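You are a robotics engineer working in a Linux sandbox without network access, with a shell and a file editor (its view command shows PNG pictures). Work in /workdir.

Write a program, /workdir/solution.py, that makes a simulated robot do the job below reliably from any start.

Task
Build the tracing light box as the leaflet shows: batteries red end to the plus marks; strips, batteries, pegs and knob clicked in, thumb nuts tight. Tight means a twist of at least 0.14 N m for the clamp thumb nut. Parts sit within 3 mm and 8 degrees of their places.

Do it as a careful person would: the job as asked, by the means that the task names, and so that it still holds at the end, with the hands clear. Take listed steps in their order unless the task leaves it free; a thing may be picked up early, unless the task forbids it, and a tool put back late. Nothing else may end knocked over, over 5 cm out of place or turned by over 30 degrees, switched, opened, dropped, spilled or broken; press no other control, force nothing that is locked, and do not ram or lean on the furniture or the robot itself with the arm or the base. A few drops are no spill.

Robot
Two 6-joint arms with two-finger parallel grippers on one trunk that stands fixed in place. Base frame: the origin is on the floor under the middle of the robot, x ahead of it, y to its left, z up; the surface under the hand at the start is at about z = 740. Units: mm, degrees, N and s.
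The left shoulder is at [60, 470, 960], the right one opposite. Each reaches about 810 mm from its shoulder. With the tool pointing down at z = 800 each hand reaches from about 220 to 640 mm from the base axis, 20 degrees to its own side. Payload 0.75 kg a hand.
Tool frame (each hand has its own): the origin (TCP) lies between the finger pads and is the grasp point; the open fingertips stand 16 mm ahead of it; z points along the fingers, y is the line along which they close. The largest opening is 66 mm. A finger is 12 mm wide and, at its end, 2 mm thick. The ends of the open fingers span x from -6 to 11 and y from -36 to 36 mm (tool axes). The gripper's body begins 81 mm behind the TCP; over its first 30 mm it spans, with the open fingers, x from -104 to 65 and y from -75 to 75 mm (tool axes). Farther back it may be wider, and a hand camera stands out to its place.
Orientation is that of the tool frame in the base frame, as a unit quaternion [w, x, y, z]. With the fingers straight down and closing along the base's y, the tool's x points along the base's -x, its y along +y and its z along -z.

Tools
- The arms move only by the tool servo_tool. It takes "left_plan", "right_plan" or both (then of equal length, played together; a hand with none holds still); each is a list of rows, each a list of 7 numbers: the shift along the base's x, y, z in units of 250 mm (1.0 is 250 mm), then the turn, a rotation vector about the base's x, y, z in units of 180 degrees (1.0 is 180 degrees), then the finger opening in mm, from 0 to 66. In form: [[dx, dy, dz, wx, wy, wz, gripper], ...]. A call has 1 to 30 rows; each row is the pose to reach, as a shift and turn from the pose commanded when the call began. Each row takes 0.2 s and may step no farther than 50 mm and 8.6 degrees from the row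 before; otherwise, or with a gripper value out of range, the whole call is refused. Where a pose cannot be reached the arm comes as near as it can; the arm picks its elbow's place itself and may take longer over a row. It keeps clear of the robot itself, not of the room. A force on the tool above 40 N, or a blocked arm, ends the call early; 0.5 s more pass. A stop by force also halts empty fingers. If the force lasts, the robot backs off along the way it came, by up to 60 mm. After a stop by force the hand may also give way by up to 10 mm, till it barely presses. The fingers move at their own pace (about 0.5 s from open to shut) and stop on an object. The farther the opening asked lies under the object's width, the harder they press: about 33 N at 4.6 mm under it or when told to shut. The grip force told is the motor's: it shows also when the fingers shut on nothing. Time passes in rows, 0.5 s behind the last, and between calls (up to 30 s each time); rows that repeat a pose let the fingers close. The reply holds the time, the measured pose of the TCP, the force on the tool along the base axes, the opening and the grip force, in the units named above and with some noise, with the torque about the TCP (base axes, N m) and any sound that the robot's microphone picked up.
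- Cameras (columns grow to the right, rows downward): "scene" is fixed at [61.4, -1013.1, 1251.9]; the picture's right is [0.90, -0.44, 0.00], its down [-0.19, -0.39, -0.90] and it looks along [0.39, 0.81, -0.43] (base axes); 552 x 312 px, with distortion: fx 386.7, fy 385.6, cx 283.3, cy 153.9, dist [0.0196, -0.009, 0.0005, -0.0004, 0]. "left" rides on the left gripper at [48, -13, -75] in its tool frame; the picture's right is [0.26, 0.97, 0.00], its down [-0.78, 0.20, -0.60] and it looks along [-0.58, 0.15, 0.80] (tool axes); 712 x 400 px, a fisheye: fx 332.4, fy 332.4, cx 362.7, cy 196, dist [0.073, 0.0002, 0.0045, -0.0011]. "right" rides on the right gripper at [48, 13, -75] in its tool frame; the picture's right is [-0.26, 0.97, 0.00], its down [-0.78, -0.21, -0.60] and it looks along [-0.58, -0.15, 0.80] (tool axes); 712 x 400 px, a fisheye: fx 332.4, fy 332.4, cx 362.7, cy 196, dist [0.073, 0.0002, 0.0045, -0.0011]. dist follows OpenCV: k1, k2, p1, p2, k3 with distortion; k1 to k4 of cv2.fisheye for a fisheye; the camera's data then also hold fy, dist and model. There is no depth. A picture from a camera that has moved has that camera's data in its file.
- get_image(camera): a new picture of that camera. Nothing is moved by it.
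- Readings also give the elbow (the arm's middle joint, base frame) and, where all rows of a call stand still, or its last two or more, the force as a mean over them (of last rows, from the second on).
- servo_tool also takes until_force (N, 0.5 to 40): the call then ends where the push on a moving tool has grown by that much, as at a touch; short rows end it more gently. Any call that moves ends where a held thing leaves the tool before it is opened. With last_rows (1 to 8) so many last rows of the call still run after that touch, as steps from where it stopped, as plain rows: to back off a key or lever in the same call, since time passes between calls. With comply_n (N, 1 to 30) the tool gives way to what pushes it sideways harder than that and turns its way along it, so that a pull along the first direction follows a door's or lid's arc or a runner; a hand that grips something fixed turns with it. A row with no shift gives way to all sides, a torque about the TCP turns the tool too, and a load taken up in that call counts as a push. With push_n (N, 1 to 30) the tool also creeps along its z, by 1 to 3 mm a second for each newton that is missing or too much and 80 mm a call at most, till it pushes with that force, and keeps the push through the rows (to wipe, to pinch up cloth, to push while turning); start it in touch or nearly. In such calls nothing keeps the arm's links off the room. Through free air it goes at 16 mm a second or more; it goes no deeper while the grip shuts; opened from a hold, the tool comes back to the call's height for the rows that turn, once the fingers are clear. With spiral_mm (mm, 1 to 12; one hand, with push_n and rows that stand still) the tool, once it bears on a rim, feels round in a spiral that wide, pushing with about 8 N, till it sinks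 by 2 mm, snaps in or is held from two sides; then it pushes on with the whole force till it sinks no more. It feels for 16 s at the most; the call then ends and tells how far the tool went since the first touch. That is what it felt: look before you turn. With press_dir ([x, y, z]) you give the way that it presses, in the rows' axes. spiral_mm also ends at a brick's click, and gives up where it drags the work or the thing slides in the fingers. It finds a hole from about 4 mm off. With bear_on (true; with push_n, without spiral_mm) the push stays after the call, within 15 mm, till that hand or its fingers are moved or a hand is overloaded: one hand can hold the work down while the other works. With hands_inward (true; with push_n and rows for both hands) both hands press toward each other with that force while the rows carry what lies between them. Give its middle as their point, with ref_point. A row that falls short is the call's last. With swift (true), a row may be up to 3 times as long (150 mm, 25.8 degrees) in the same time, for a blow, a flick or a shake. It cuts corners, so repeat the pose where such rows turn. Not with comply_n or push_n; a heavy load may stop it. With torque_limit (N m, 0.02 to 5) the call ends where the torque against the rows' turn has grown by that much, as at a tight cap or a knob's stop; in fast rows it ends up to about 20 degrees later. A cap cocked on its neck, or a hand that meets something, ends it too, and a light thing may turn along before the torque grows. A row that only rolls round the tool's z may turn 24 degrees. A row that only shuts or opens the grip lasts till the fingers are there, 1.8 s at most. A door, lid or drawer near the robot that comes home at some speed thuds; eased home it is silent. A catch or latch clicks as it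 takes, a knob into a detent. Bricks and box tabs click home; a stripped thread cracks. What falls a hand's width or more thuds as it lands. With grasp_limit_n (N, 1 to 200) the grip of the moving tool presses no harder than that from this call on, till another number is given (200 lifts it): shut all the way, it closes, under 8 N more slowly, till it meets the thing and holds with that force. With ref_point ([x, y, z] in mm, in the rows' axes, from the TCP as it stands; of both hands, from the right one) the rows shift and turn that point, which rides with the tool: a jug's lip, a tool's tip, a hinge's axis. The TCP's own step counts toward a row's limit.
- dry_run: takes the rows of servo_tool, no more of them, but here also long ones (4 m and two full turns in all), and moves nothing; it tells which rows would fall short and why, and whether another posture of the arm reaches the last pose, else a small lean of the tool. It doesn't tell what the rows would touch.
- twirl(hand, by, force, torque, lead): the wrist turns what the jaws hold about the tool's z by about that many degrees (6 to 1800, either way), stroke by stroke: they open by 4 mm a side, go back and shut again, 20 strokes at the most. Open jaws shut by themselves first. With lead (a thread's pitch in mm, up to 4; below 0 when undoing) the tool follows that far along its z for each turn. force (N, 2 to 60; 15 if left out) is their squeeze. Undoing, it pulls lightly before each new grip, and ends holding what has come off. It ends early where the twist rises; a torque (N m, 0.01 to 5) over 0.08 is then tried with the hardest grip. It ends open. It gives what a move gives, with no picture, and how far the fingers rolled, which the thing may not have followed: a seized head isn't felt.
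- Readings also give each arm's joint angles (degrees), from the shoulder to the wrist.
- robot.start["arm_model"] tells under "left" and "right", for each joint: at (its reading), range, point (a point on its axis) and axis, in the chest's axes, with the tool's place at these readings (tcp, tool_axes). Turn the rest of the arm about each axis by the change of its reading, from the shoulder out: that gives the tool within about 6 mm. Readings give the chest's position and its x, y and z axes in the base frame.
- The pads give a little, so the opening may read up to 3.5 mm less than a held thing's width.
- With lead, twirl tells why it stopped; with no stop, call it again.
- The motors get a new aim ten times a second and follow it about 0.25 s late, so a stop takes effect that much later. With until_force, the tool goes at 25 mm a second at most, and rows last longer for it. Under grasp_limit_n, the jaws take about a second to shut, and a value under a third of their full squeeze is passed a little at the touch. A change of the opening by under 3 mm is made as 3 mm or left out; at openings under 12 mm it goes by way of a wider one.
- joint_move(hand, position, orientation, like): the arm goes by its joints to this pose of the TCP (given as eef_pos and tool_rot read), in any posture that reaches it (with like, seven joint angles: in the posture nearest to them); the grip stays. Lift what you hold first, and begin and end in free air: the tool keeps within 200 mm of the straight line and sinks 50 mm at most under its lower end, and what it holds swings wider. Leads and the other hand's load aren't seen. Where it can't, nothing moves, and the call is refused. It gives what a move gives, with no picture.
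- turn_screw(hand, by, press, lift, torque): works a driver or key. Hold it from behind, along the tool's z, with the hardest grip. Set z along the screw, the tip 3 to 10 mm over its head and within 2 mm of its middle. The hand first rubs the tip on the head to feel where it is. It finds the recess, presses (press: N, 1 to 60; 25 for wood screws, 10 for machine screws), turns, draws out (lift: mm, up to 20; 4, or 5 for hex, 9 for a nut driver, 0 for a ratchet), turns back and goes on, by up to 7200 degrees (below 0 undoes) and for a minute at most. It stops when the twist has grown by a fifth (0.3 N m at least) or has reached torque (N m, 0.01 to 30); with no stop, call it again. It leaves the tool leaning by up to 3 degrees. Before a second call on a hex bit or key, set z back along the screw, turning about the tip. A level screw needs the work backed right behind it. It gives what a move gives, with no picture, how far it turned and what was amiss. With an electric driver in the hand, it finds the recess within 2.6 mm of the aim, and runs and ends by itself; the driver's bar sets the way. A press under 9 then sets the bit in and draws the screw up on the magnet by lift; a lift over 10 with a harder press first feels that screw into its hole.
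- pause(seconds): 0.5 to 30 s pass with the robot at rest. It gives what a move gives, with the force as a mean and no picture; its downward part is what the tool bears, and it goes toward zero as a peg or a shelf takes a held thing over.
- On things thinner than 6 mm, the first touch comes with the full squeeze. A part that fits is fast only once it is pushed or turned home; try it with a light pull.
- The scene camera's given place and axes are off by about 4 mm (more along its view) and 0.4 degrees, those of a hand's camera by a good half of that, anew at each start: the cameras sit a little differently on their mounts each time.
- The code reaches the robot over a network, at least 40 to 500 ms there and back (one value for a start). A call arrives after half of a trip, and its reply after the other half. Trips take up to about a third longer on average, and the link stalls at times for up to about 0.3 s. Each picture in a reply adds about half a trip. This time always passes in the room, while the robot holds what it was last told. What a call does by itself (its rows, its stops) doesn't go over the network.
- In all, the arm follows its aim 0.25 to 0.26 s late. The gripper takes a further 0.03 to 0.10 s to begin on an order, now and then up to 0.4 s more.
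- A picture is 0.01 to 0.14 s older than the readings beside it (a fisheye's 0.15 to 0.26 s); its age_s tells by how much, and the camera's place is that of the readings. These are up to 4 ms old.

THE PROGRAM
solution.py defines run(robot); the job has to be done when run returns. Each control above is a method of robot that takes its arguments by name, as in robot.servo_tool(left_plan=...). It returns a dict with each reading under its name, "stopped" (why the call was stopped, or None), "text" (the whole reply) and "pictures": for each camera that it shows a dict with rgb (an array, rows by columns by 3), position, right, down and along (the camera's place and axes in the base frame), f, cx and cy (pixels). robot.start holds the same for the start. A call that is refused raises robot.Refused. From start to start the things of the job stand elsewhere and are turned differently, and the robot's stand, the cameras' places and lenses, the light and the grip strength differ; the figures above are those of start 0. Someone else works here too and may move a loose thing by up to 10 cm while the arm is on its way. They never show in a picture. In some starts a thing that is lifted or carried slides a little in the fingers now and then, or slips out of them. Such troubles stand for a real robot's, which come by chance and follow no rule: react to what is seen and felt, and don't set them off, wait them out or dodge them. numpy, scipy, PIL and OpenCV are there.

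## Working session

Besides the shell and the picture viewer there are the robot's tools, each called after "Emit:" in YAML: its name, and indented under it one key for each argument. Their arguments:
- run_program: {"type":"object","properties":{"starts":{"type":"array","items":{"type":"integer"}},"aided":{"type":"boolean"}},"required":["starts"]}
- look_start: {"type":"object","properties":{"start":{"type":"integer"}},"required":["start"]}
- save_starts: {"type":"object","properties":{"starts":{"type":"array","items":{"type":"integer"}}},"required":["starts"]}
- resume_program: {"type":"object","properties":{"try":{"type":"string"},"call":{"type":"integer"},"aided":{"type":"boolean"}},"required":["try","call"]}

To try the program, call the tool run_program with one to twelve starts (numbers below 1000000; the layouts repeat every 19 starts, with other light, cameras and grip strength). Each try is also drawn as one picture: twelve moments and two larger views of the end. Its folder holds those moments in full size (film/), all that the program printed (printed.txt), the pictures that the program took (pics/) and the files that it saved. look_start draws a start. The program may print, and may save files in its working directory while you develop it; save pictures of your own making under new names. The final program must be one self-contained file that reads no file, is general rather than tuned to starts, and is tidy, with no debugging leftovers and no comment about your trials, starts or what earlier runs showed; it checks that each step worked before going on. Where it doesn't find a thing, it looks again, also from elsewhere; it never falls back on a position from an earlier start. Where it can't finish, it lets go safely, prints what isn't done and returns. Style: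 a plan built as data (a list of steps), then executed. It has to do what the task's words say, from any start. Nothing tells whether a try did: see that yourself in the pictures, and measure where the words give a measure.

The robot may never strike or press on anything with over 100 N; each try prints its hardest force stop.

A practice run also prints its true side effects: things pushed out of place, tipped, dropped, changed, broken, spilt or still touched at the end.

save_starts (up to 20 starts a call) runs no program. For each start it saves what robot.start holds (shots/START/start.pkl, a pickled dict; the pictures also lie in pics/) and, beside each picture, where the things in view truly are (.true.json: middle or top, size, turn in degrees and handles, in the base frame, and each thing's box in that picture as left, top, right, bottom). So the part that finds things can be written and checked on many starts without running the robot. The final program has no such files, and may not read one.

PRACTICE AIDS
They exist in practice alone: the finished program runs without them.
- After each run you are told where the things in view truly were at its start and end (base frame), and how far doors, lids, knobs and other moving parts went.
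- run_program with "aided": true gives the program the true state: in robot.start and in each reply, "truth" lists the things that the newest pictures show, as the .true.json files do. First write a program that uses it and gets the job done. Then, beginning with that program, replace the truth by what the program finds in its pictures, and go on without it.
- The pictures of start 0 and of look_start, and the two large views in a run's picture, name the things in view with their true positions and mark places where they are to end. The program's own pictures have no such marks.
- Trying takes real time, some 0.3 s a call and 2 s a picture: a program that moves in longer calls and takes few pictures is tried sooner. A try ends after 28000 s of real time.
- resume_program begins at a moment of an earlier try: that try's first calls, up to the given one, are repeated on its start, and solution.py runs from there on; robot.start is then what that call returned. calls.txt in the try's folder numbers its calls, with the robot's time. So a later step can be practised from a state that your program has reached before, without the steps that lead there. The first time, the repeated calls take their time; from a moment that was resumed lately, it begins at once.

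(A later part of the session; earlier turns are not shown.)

View /workdir/runs/034_start74/film.png

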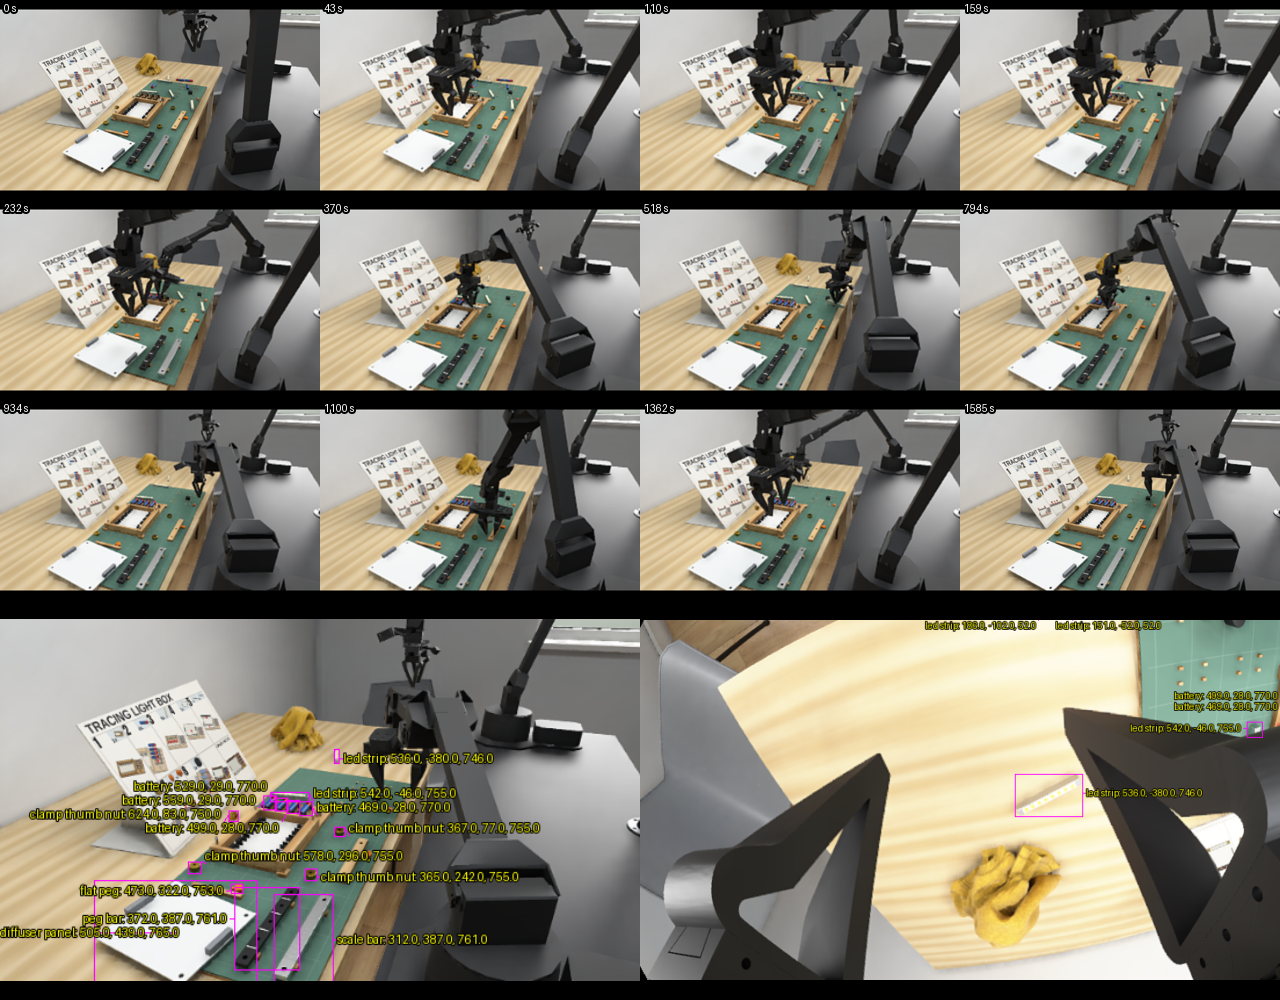

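```bash
cd /workdir && wc -l src/*.py && cat src/k_world.py
```

```text
    95 src/a_base.py
   136 src/b_shape.py
   113 src/c_arm.py
   209 src/d_see.py
   142 src/e_things.py
   124 src/f_rig.py
   181 src/g_arm.py
   357 src/i_find.py
   314 src/j_plan.py
   198 src/k_world.py
   333 src/l_hands.py
   152 src/m_seat.py
   186 src/n_nuts.py
    66 src/p_plan.py
  2606 total
# ----------------------------------------------------------------------------------------------
# Looking
# ----------------------------------------------------------------------------------------------

SURVEY = dict(left=[(70, 290), (-185, 290), (-185, 90), (80, 70)],
              right=[(-185, -100), (-185, -300), (-185, -490), (60, -480), (90, -310), (90, -130)])
SECOND_SURVEY = dict(left=[(160, 420), (-60, 440), (-230, 420), (-60, 200), (-230, 190), (-60, 0), (140, 170)],
                     right=[(140, -30), (-60, -150), (-230, 0), (-230, -200), (-230, -400), (-60, -380), (-60, -580), (170, -560), (170, -380), (150, -220)])
LOOKOUTS = [(330, 260, 1040), (400, 190, 1000), (260, 200, 1040)]
SIDE_VIEWS = [(75, -12), (-75, -12), (0, 12), (150, -12)]         # the hand's swing and tilt
SLANTS = [(0, -12), (0, 12), (0, -12), (45, 12), (-45, 12)]       # the same, for one survey after another
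STOCK = [{"panel": 1}, {"scale bar": 1}, {"peg bar": 1}, {"battery": 4}, {"strip": 5}, {"nut": 4},
         {"flat peg": 2, "round peg": 1}, {"knob": 1}]
SURE = 0.9    # the worth above which a part counts as found


class Bench:
    """The two arms, and what is known of the things before them."""

    def __init__(self, robot):
        self.robot, self.calibration, self.things = robot, Calibration(), []
        self.leaflet = pose((140, -20, TABLE_LEVEL), rot(Y, LEAFLET_LEAN))
        self.arms = {side: Arm(robot, self.calibration, side) for side in SIDE}
        self.landmark, self.in_landmark, self.heights, self.duds = BOARD, [], HEIGHTS, []
        self.home = self.begun = self.last_move = None
        self.slants = itertools.cycle(SLANTS)

    def bodies(self, *but):
        held = {arm.held: arm.tool @ arm.hold for arm in self.arms.values() if arm.held}
        return [(thing.shape, held.get(thing, thing.pose)) for thing in self.things if thing not in but]

    def renew_landmark(self):
        """The large parts that are built in count as part of the board."""
        large = [thing for thing in self.things if thing.built_in and thing.shape.size > 60]
        if large != self.in_landmark:
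            self.in_landmark, self.landmark = large, joined([(BOARD, HERE)] + [(thing.shape, thing.pose) for thing in large])
            self.heights = height_map([(self.landmark, HERE)])

    def ground(self, point):
        return self.heights[np.abs(MAP_X - point[0]).argmin(), np.abs(MAP_Y - point[1]).argmin()]

    def photo(self, arm):
        """A picture of the arm's camera, with the pose that the calibration gives it."""
        reply = self.robot.get_image(camera=arm.side)
        arm.listen(reply)
        picture = Picture(reply["pictures"][arm.side], arm.cast)
        picture.reading, arm.cast = (arm.side, arm.joints, arm.told), picture.cast
        first = Calibration.FIRST[arm.side] + 12
        own = np.eye(42)[first:first + 6]
        spread = own @ self.calibration.spread @ own.T
        if arm.held is None and arm.opening > 60 and np.trace(spread[:3, :3]) > 0.03:
            found = finger_step(picture, self.calibration.mount(arm.side), arm.opening, spread + np.diag([0.1] * 3 + [1e-4] * 3))
            if found:
                self.calibration.learn(own, *found)
        picture.free = finger_mask(picture, self.calibration.mount(arm.side), arm.opening)
        picture.pose = self.calibration.camera(*picture.reading)
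        return picture

    def register(self, picture):
        """Fits the board in the picture and learns from that."""
        views = [(picture, self.bodies(*self.in_landmark))]
        slopes = self.calibration.board_slopes(*picture.reading)
        spread = slopes @ self.calibration.spread @ slopes.T
        ahead = picture.on_level(picture.centre - (0, 90), 0)
        sway = max(norm(picture.project(apply(moved(HERE, step), ahead)) - picture.project(ahead))
                   for step in np.linalg.cholesky(spread + 1e-9 * np.eye(6)).T)
        if sway > 6:
            rough = fit_body(views, self.landmark, HERE, spread, (40, 20), None, 100)
            picture.pose = inv(rough.pose) @ picture.pose
            fit = fit_body(views, self.landmark, HERE, spread / 9, (12, 6, 3), GRID, 60)
            fit.pose = rough.pose @ fit.pose
        else:
            fit = fit_body(views, self.landmark, HERE, spread, (int(6 + 3 * sway), 3), GRID, 12)
        picture.registered = fit.match > 0.3 and fit.count > 60
        trace("register", picture, fit)
        if not picture.registered:
            picture.pose = self.calibration.camera(*picture.reading)
            return
        seen = inv(fit.pose) @ self.calibration.camera(*picture.reading)
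        self.calibration.learn(slopes, gap(HERE, fit.pose), fit.information / 3)
        picture.pose = seen

    def look(self, arm):
        picture = self.photo(arm)
        self.register(picture)
        return picture

    def find_board(self):
        """Finds the board by its mat, from where the hands are, or else from lookouts high above the table."""
        pictures = []
        for lookout in (None, *LOOKOUTS):
            for arm in self.arms.values():
                if lookout:
                    self.park(arm, lookout)
                pictures.append(self.photo(arm))
            for picture in pictures:
                picture.pose = self.calibration.camera(*picture.reading)
            board = rough_board(pictures)
            if board is not None:
                self.calibration.base = inv(board) @ self.calibration.base_pose()
                self.calibration.forget_board()
                for picture in pictures:
                    picture.pose = self.calibration.camera(*picture.reading)
                    self.register(picture)
                if all(picture.registered for picture in pictures[-2:]):
                    return [picture for picture in pictures if picture.registered]
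        raise Trouble("the board cannot be found")

    def surroundings(self, but=None):
        return [(BOARD, HERE), (TABLE, HERE), (LEAFLET, self.leaflet), (TRUNK, self.calibration.base_pose())] + self.bodies(but)

    def room(self, scene, tools, opening, load=None, within=25.0):
        """How near the hand, and the points it carries, come to the scene at these tool poses."""
        return min(min(hand_room(scene, tool, opening, within),
                       within if load is None else scene.distance(apply(tool, load), within).min()) for tool in tools)

    def outward(self, arm, point):
        return heading(point - apply(self.calibration.base_pose(), shoulder(arm.side)))

    def raised(self, arm, joints, by):
        """Joint angles with the hand that much higher, and drawn in as far as the arm needs for that."""
        tool = arm.tool_at(joints)
        inward = -rot(Z, self.outward(arm, tool[:3, 3])) @ X
        options = (arm.solve(shifted(tool, by * Z + back * inward)) for back in (0, 8, 20, 40, 70, -25, -60))
        return next((found for found in options if found is not None), joints)

    def travel(self, arm, joints, jaws=None):
        """Takes the hand to these joint angles through free air."""
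        if not arm.anchored:
            arm.anchor()
        scene = Scene(self.surroundings(arm.held))
        load = None if arm.held is None else apply(arm.hold, arm.held.shape.skin)
        width = max(arm.opening, jaws or 0)
        ends = [arm.exact_joints(), joints]
        needed = min(14, self.room(scene, map(arm.tool_at, ends), width, load) - 2)
        top = max(arm.tool_at(end)[2, 3] for end in ends)
        best = (-np.inf, None)
        for rise in (None, 0, 35, 80, 140):
            over = [] if rise is None else [self.raised(arm, end, top + rise - arm.tool_at(end)[2, 3]) for end in ends]
            room = self.room(scene, map(arm.tool_at, arm.sweep(over + [joints], 22)), width, load)
            best = max(best, (room, over), key=lambda option: option[0])
            if room >= needed:
                break
        return arm.follow(arm.sweep(best[1] + [joints], 36 if arm.held is None else 28), jaws)

    def park(self, arm, place=(330, 430, 990)):
        """Takes the hand to a place on its own side, given from the robot's base."""
        joints = arm.solve(self.calibration.base_pose() @ pose(np.multiply(place, (1, -SIDE[arm.side], 1)), DOWN))
        if np.abs(joints - arm.joints).max() > 6:
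            self.travel(arm, joints)

    def viewpoint(self, arm, point, distance, swing=0, least_tilt=-12):
        """Joint angles from which the arm's camera sees a point clear of the fingers, steeply from above."""
        scene, mount = Scene(self.surroundings(arm.held)), self.calibration.mount(arm.side)
        aim = apply(mount, distance * unit((0, -0.28, 1)))
        for tilt, less in itertools.product(range(least_tilt, 45, 8), (1, 0.5)):
            axes = rot(Z, self.outward(arm, point)) @ rot(Y, -tilt) @ rot(Z, swing * less) @ DOWN
            tool = pose(point - axes @ aim, axes)
            joints = arm.solve(tool)
            if joints is not None and self.room(scene, [tool], OPEN) > 18:
                return joints
        return None

    def survey(self, round_trip):
        pictures, slant = [], next(self.slants)
        for side, places in round_trip.items():
            arm = self.arms[side]
            self.make_way(arm)
            for place in places:
                views = (self.viewpoint(arm, np.r_[place, 0.0], 245, *way) for way in (slant, SLANTS[0]))
                joints = next((view for view in views if view is not None), None)
                if joints is not None:
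                    self.travel(arm, joints, OPEN)
                    pictures.append(self.look(arm))
        return pictures

    def make_way(self, arm):
        for other in self.arms.values():
            if other is not arm:
                self.park(other)

    def free_cells(self):
        ahead, aside = np.moveaxis((MAP - self.leaflet[:2, 3]) @ rot(Z, heading(self.leaflet[:, 0]))[:2, :2], -1, 0)
        return (ahead < -4) | (np.abs(aside) > 212 + 0.5 * ahead)

    def missing(self):
        """For each group of like kinds, how many of each have not been found."""
        names = [thing.name for thing in self.things]
        groups = [{name: count - names.count(name) for name, count in group.items() if count > names.count(name)} for group in STOCK]
        return [group for group in groups if group]

    def take_stock(self, pictures):
        """Finds what is missing; places where a closer look showed nothing come last."""
        allowed = self.free_cells()
        for duds in (self.duds, [])[not self.duds:]:
            for wanted in self.missing():
                near = [np.linalg.norm(MAP - dud.pose[:2, 3], axis=2) < 15 for dud in duds if dud.name in wanted]
                self.things += search(wanted, pictures, [(BOARD, HERE)] + self.bodies(), self.heights, allowed & ~np.any(near, axis=0))
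```

```bash
cd /workdir && cat src/l_hands.py
```

```text
# ----------------------------------------------------------------------------------------------
# Taking, carrying and putting down
# ----------------------------------------------------------------------------------------------

EASY_REACH = 580.0    # from a shoulder, seen from above


def turned_spread(axes, deviations):
    """The covariance of a step whose deviations are given along these axes."""
    both = np.kron(np.eye(2), axes[:3, :3])
    return both @ np.diag(np.square(deviations)) @ both.T


def nearest_twin(kind, T, like):
    return max(twins(kind, T), key=lambda twin: np.trace(twin[:3, :3].T @ like[:3, :3]))


def finger_tools(point):
    """Tool poses in which the lowest edge of the shut fingers' end lies on a point."""
    turns = [rot(Z, azimuth) @ rot(Y, -tilt) @ DOWN @ rot(Z, roll) for tilt, azimuth, roll
             in itertools.product(np.arange(0, 58, 4), np.arange(0, 360, 10), (0, 90, 180, 270))]
    return np.array([pose(point - axes @ (TIP - (4.8, 2.1, 0) * np.clip(axes[2] / 0.1, -1, 1)), axes) for axes in turns])


class Hands(Bench):

    def refit(self, thing, pictures):
        """Fits a loose part afresh in close pictures, in whichever way it lies; tells whether it is there."""
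        views, kind = [(picture, [(BOARD, HERE)] + self.bodies(thing)) for picture in pictures], thing.kind
        fit = fit_near(kind, thing.pose, views)
        for _ in range(2 * (kind.shape.size > 60)):
            fit = fit_near(kind, fit.pose, views)
        worth = worth_of(kind, fit, views)
        accounts = [(worth + 0.03, fit)]
        if kind.shape.size < 20 or len(kind.rests) > 1 and worth < 1.22 - 0.2 * bool(kind.raised) or kind.pitch and marked(kind, fit.pose, views) < 0.3:
            points = apply(fit.pose, kind.shape.skin)
            floor = points[:, 2].min() if kind.raised or lying_flat(kind, thing.pose) is None else level(fit.pose[:3, 3])
            accounts += identify(kind, np.r_[(points.min(0) + points.max(0))[:2] / 2, floor], heading(fit.pose[:, 0]), views)
        thing.worth, fit = best_of(accounts)
        thing.ambiguous = any(worth > thing.worth - 0.06 and angle(other.pose[:3, 2], fit.pose[:3, 2]) > 35 for worth, other in accounts)
        thing.ambiguous |= kind.pitch > 0 and marked(kind, fit.pose, views) < 0.3
        if thing.worth > 0.7:
            thing.pose = nearest_twin(kind, fit.pose, thing.pose)
        trace("refit", thing, pictures[-1])
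        return thing.worth > 0.7

    def refit_held(self, arm):
        """Looks how the part sits in the fingers, and gives its pose."""
        picture = self.look(arm)
        tool = picture.pose @ inv(self.calibration.mount(arm.side))
        views, kind = [(picture, [(BOARD, HERE)] + self.bodies(arm.held))], arm.held.kind
        fit = fit_body(views, kind.shape, tool @ arm.hold, turned_spread(tool, (1.2, 0.3, 1.2, 0.4, 3, 0.6)), (14, 6, 3), None, 40)
        slid = fit_part(kind, views, tool @ arm.hold, turned_spread(tool, (4, 0.5, 4, 1, 10, 1.5)), (30, 12, 5, 3))
        if slid.match > fit.match + 0.08 or kind.pitch and slid.match > 0.3 and led_slip(kind, fit.pose, views):
            fit = slid
        if kind.sockets:
            tipped = [fit_body(views, kind.shape, moved(fit.pose, np.r_[0, 0, 0, by * tool[:3, 1]]),
                               turned_spread(tool, (1.5, 0.3, 1.5, 0.4, 5, 0.6)), (10, 5, 3)) for by in (-30, -15, 15, 30)]
            fit = max([fit] + tipped, key=lambda other: other.match + evidence(kind, other.pose, views)[0] + 0.1 * (other is fit))
            trace("tipped", [other is fit for other in tipped])
        trace("held", arm, fit, picture, fit is slid)
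        if fit.match > 0.25:
            arm.hold = inv(tool) @ fit.pose
        return tool @ arm.hold

    def reach_for(self, arm, tool, jaws=None):
        joints = arm.solve(tool, 0)
        if joints is None:
            raise Trouble("a place is out of reach")
        if not (self.travel(arm, joints, jaws) or self.travel(arm, joints, jaws)):
            raise Trouble("the way is blocked")

    def over(self, arm, tool):
        """The lowest pose over a grip at which the hand has room to open wide."""
        scene = Scene(self.surroundings())
        poses = [shifted(tool, height * way_out(tool)) for height in HOVER + np.arange(0, 50, 7)]
        return max(poses, key=lambda T: (arm.solve(T, 0) is not None, hand_room(scene, T, OPEN, 7)))

    def relocate(self, thing, pictures, within):
        """Looks for a part near where it was, however it may lie now; tells whether it is there."""
        allowed = self.free_cells() & (np.linalg.norm(MAP - thing.pose[:2, 3], axis=2) < within)
        found = search({thing.name: 1}, pictures, [(BOARD, HERE)] + self.bodies(thing), self.heights, allowed)
        if found:
            thing.pose = found[0].pose
        trace("relocate", thing, pictures[-1], bool(found))
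        return bool(found) and self.refit(thing, pictures)

    def sight(self, thing, arm):
        """Makes sure of how a part lies that the arm's camera faces; in doubt it looks from other sides too."""
        pictures = [self.look(arm)]
        there = self.refit(thing, pictures) or self.relocate(thing, pictures, 130)
        for swing, tilt in SIDE_VIEWS:
            if there and thing.worth > 1.0 and not thing.ambiguous:
                break
            joints = self.viewpoint(arm, thing.pose[:3, 3], 150 if there else 230, swing, tilt)
            if joints is not None:
                self.travel(arm, joints, OPEN)
                newest = self.look(arm)
                pictures = [picture for picture in pictures if picture.registered and newest.registered] + [newest]
                there = self.refit(thing, pictures) or self.relocate(thing, pictures, 130)
        if not there:
            self.things.remove(thing)
            self.duds.append(thing)
            raise Trouble(f"the {thing.name} is not where it was")

    def take(self, thing, move):
        """Takes a part as planned, unless a close look shows that it lies otherwise; tells which."""
        arm, planned = move.arm, thing.pose
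        aim = inv(planned) @ move.start @ move.grip
        self.make_way(arm)
        self.reach_for(arm, self.over(arm, planned @ aim), OPEN)
        self.sight(thing, arm)
        tool, change = thing.pose @ aim, gap(planned, thing.pose)
        if norm(change[:3]) > 6 or norm(change[3:]) > 10 or arm.solve(tool, 1) is None:
            return False
        if norm(arm.miss(self.over(arm, tool))) > 15:
            self.reach_for(arm, self.over(arm, tool), OPEN)
        self.last_move = move
        for _ in range(3):
            arm.glide(shifted(tool, 12 * way_out(tool)), 10, move.jaws[0])
            arm.glide(tool, 6)
            if norm(arm.miss(tool)) > 1.8:
                arm.glide(tool, 6)
            if norm(arm.miss(tool)) < 2.6:
                break
        trace("miss", arm.miss(tool))
        arm.set_jaws(0)
        squared, lying = tool @ inv(move.grip), nearest_twin(thing.kind, thing.pose, move.start)
        twist = norm(gap(squared, lying)[3:])
        if not move.width - 4.5 < arm.opening < move.width + 2 + 0.15 * twist:
            arm.set_jaws(max(move.jaws[0], arm.opening + 5))
            thing.setbacks += 1
            raise Trouble(f"the fingers missed the {thing.name}")
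        jammed = np.clip((arm.opening - move.width + 0.5) / 0.2 / twist, 0, 1) if twist > 8 else 0
        arm.held, arm.hold = thing, inv(arm.tool) @ moved(squared, jammed * gap(squared, lying))
        arm.hold[1, 3] = inv(move.grip)[1, 3]
        self.lift(arm, 25, 10)
        return True

    def lift(self, arm, by, speed):
        """Lifts the held part. A nut over the box is first tried with a light pull, lest it take the box along."""
        start, thing = arm.tool, arm.held
        if thing.name == "nut" and (start @ arm.hold)[2, 3] > STUD_TOP - 5:
            arm.glide(shifted(start, 10 * Z), 5)
            thing.clicked = arm.tool[2, 3] - start[2, 3] < 4
            trace("pull", arm.tool[2, 3] - start[2, 3])
            if thing.clicked:
                arm.glide(start, 5)
                raise Trouble("the nut's thread has caught")
        arm.glide(shifted(start, by * Z), speed)

    def let_go(self, arm, jaws):
        """Opens the fingers and draws them up off the part."""
        arm.relax()
        if arm.held:
            arm.held.pose, arm.held = arm.tool @ arm.hold, None
        arm.set_jaws(jaws)
        self.withdraw(arm)

    def withdraw(self, arm):
        for by in (14, 9, 4):
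            if arm.solve(shifted(arm.tool, by * way_out(arm.tool)), -3) is not None:
                arm.glide(shifted(arm.tool, by * way_out(arm.tool)), 7)
                break
        scene, steps = Scene(self.surroundings()), [self.raised(arm, arm.exact_joints(), rise - by) for rise in range(30, 80, 8)]
        arm.follow(arm.sweep([max(steps, key=lambda joints: hand_room(scene, arm.tool_at(joints), OPEN, 5))], 8))
        arm.set_jaws(OPEN)

    def lay(self, move):
        """Lays the held part down on the mat, so that it comes to lie as planned."""
        arm, thing = move.arm, move.arm.held
        self.reach_for(arm, shifted(move.end @ move.grip, 20 * Z))
        self.refit_held(arm)
        tool = move.end @ inv(arm.hold)
        if abs(gap(tool, move.end @ move.grip)[5]) > 12 or np.isinf(ease(arm, tool[None], move.width, 1)[0]):
            axes = (move.end @ move.grip @ arm.hold)[:3, :3]
            tool = set_down(thing.kind, move.end[:3, 3], axes) @ inv(arm.hold)
        tool[2, 3] += max(0.4 - floor_room(tool, move.width), 0)
        arm.glide(shifted(tool, -0.8 * Z), 6)
        arm.held, thing.pose, thing.laid = None, move.lying, thing.laid + [move.lying]
        arm.set_jaws(move.jaws[1])
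        if move.leaning:
            arm.glide(shifted(arm.tool, 16 * unit(-tool[:3, 2] * (1, 1, 0.3))), 3)
        self.withdraw(arm)
        self.sight(thing, arm)

    def fetch(self, thing, target):
        """Takes a part so that it can be brought to its place, laying it down on the way if need be."""
        laid = drags = 0
        for _ in range(10):
            move = next_move(self.arms.values(), thing, target, self.surroundings(thing), laid < 2)
            trace("move", thing, move)
            hemmed_in = move is None or thing.setbacks or move.twist > 20
            if hemmed_in and drags < (2 if move else 4) and (drag := self.plan_drag(thing)):
                self.drag(thing, *drag)
                drags += 1
            elif move is None:
                if not self.unblock(thing):
                    break
            elif self.take(thing, move):
                if move.lying is None:
                    return move
                self.lay(move)
                laid += 1
        thing.setbacks += 1
        raise Trouble(f"the {thing.name} cannot be taken")

    def move_aside(self, thing):
        """Lays a part on a free spot of the mat; tells whether there is a way to."""
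        for _ in range(3):
            move = detour(self.arms.values(), thing, [], self.surroundings(thing))
            trace("move", thing, move)
            if move is None:
                return False
            if self.take(thing, move):
                self.lay(move)
                return True
        return False

    def plan_drag(self, thing):
        """How to drag a part off what it lies against, the shut fingers on top of it, or from afar, the fingers behind it:
        the arm, the tool's pose and the shift, or None."""
        others, middle = self.surroundings(thing), thing.pose[:3, 3]
        standing, outline = Scene([(FITTINGS, HERE)] + others[2:]), apply(thing.pose, thing.shape.skin)
        shoulders = apply(self.calibration.base_pose(), [shoulder(side) for side in SIDE])

        def room(shift):
            return standing.distance(outline + shift, 16).min()

        def too_far(shift):
            return max(np.linalg.norm((middle + shift - shoulders)[:, :2], axis=1).min() - EASY_REACH, 0)
        if thing.kind.raised or room(0) < -3:
            return None
        shifts = [length * rot(Z, a) @ X for length in (14, 22, 30, 60) for a in range(0, 360, 15) if length <= 30 + too_far(0)]
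        shifts = [shift for shift in shifts if (level(outline + shift + 8 * unit(shift)) == level(outline)).all()
                  and min(room(u * shift) for u in np.linspace(0.1, 0.9, 6)) > min(room(0), 1) - 0.8]
        for shift in sorted(shifts, key=lambda shift: too_far(shift) / 5 - room(shift))[:12]:
            point = np.r_[middle[:2], outline[:, 2].max()]
            if too_far(shift) < too_far(0) - 25:
                behind = middle - np.arange(60)[:, None] * unit(shift)
                point = np.r_[behind[np.argmax(Scene([(thing.shape, thing.pose)]).distance(behind) > 7), :2], point[2] - 3]
            elif room(0) > min(room(shift) - 4, 10):
                continue
            with suppress(Trouble):
                passed = [(shape, shifted(T, -shift)) for shape, T in others]
                return *best_tool(self.arms.values(), finger_tools(point), 0, others + passed, shift, spare=1.5), shift
        return None

    def drag(self, thing, arm, tool, shift):
        """Drags a part as planned, unless a close look shows that it lies elsewhere."""
        planned = thing.pose
        self.make_way(arm)
        self.reach_for(arm, self.over(arm, tool), OPEN)
        self.sight(thing, arm)
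        if norm(gap(planned, thing.pose)[:3]) > 10:
            return
        tool = shifted(tool, gap(planned, thing.pose)[:3])
        self.reach_for(arm, shifted(tool, 14 * Z), 0)
        arm.glide(shifted(tool, 5 * Z), 5)
        arm.glide(shifted(tool, -1.5 * Z), 3)
        trace("drag", arm, tool, 0)
        path = arm.leeway(np.array([shifted(tool, u * shift) for u in np.r_[0, 0, 0, eased(int(norm(shift) / 8) + 9), 1, 1]]))[0]
        arm.send(np.array(arm.leading(path, arm.joints)[0]) + arm.bend(path[-1], -5 * Z, apply(tool, TIP) + shift))
        trace("drag", arm, shifted(tool, shift), 5)
        self.let_go(arm, 0)
        thing.pose = shifted(thing.pose, shift)
        self.sight(thing, arm)

    def unblock(self, thing):
        """Takes away a loose part that lies close beside this one; tells whether there was one."""
        outline = apply(thing.pose, thing.shape.skin)
        gaps = {other: Scene([(other.shape, other.pose)]).distance(outline, 30).min()
                for other in self.things if other is not thing and not other.built_in and other.shape.size < 60}
        return any(self.move_aside(other) for other in sorted(gaps, key=gaps.get) if gaps[other] < 22)

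    def put_aside(self, arm):
        """Lays the held part on a free spot of the mat, as it is held or with the hand more upright."""
        thing, others = arm.held, self.surroundings(arm.held)
        if arm.solve(shifted(arm.tool, 10 * Z), -3) is not None:
            self.lift(arm, 10, 5)
        self.travel(arm, self.raised(arm, arm.exact_joints(), 18))
        held, standing = self.refit_held(arm), [(FITTINGS, HERE)] + others[2:]
        scene, ahead = Scene(standing), arm.tool[:3, 2]
        ways = list(itertools.product(np.arange(0, tilt_of(arm.tool) + 1, 20), free_spots(standing), np.arange(0, 360, 20)))
        poses = np.array([set_down(thing.kind, spot, rot(Z, turn) @ rot(np.cross(Z, ahead), raised) @ held[:3, :3]) for raised, spot, turn in ways])
        costs = np.array([way[0] / 4 + 10 * ramp(scene.distance(apply(T, thing.shape.skin[::3]), 15).min(), 15, 0) for way, T in zip(ways, poses)])
        tools = poses @ inv(arm.hold)
        tools[:, 2, 3] += np.maximum(1.5 - floor_room(tools, arm.opening + 12), 0)
        tool = best_tool([arm], tools, arm.opening + 12, others, 20 * Z, costs + tools[:, 2, 3] / 5)[1]
        self.reach_for(arm, shifted(tool, 20 * Z))
        arm.glide(tool, 6)
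        self.let_go(arm, arm.opening + 12)

    def recover(self, thing):
        """Frees the hands after a trouble, and looks where the part has got to."""
        for arm in self.arms.values():
            if arm.held and arm.opening < EMPTY:
                below = (arm.tool @ arm.hold)[:3, 3]
                arm.held.pose = shifted(set_down(arm.held.kind, below, arm.held.kind.rests[0][0]), self.ground(below) * Z)
                arm.held = None
            elif arm.held and not arm.held.clicked:
                self.put_aside(arm)
            if arm.jaws < OPEN:
                self.let_go(arm, arm.jaws or (arm.opening + 7) * (arm.opening > EMPTY))
        self.calibration.board_moved(1.5, 0.3)
        if thing in self.things:
            point = thing.pose[:3, 3]
            for arm in sorted(self.arms.values(), key=lambda arm: -arm.leeway(pose(point, DOWN))[1]):
                joints = self.viewpoint(arm, point, 190)
                if joints is not None:
                    self.make_way(arm)
                    self.travel(arm, joints, OPEN)
                    return self.sight(thing, arm)

    def choose(self, name, target):
        """The loose part of a kind that is best taken next; if none is known, it is looked for."""
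        for round_trip in (SECOND_SURVEY, SURVEY, None):
            self.duds += [thing for thing in self.things if thing.setbacks > 2 and not thing.built_in]
            self.things = [thing for thing in self.things if thing not in self.duds]
            loose = [thing for thing in self.things if thing.name == name and not thing.built_in]
            if loose or round_trip is None:
                break
            self.take_stock(self.survey(round_trip))
            trace("stock", self)
        if not loose:
            raise Trouble(f"no {name} can be found")

        def effort(thing):
            others = self.surroundings(thing)
            move = direct_move([goal(arm, name, target, others) for arm in self.arms.values()], name, thing.pose, others)
            return (move.cost if move else 20) + 6 * ramp(thing.worth, 1.1, 0.6) + 25 * thing.setbacks - 20 * (thing is self.begun)
        self.begun = loose[0] if len(loose) == 1 else min(loose, key=effort)
        return self.begun
```

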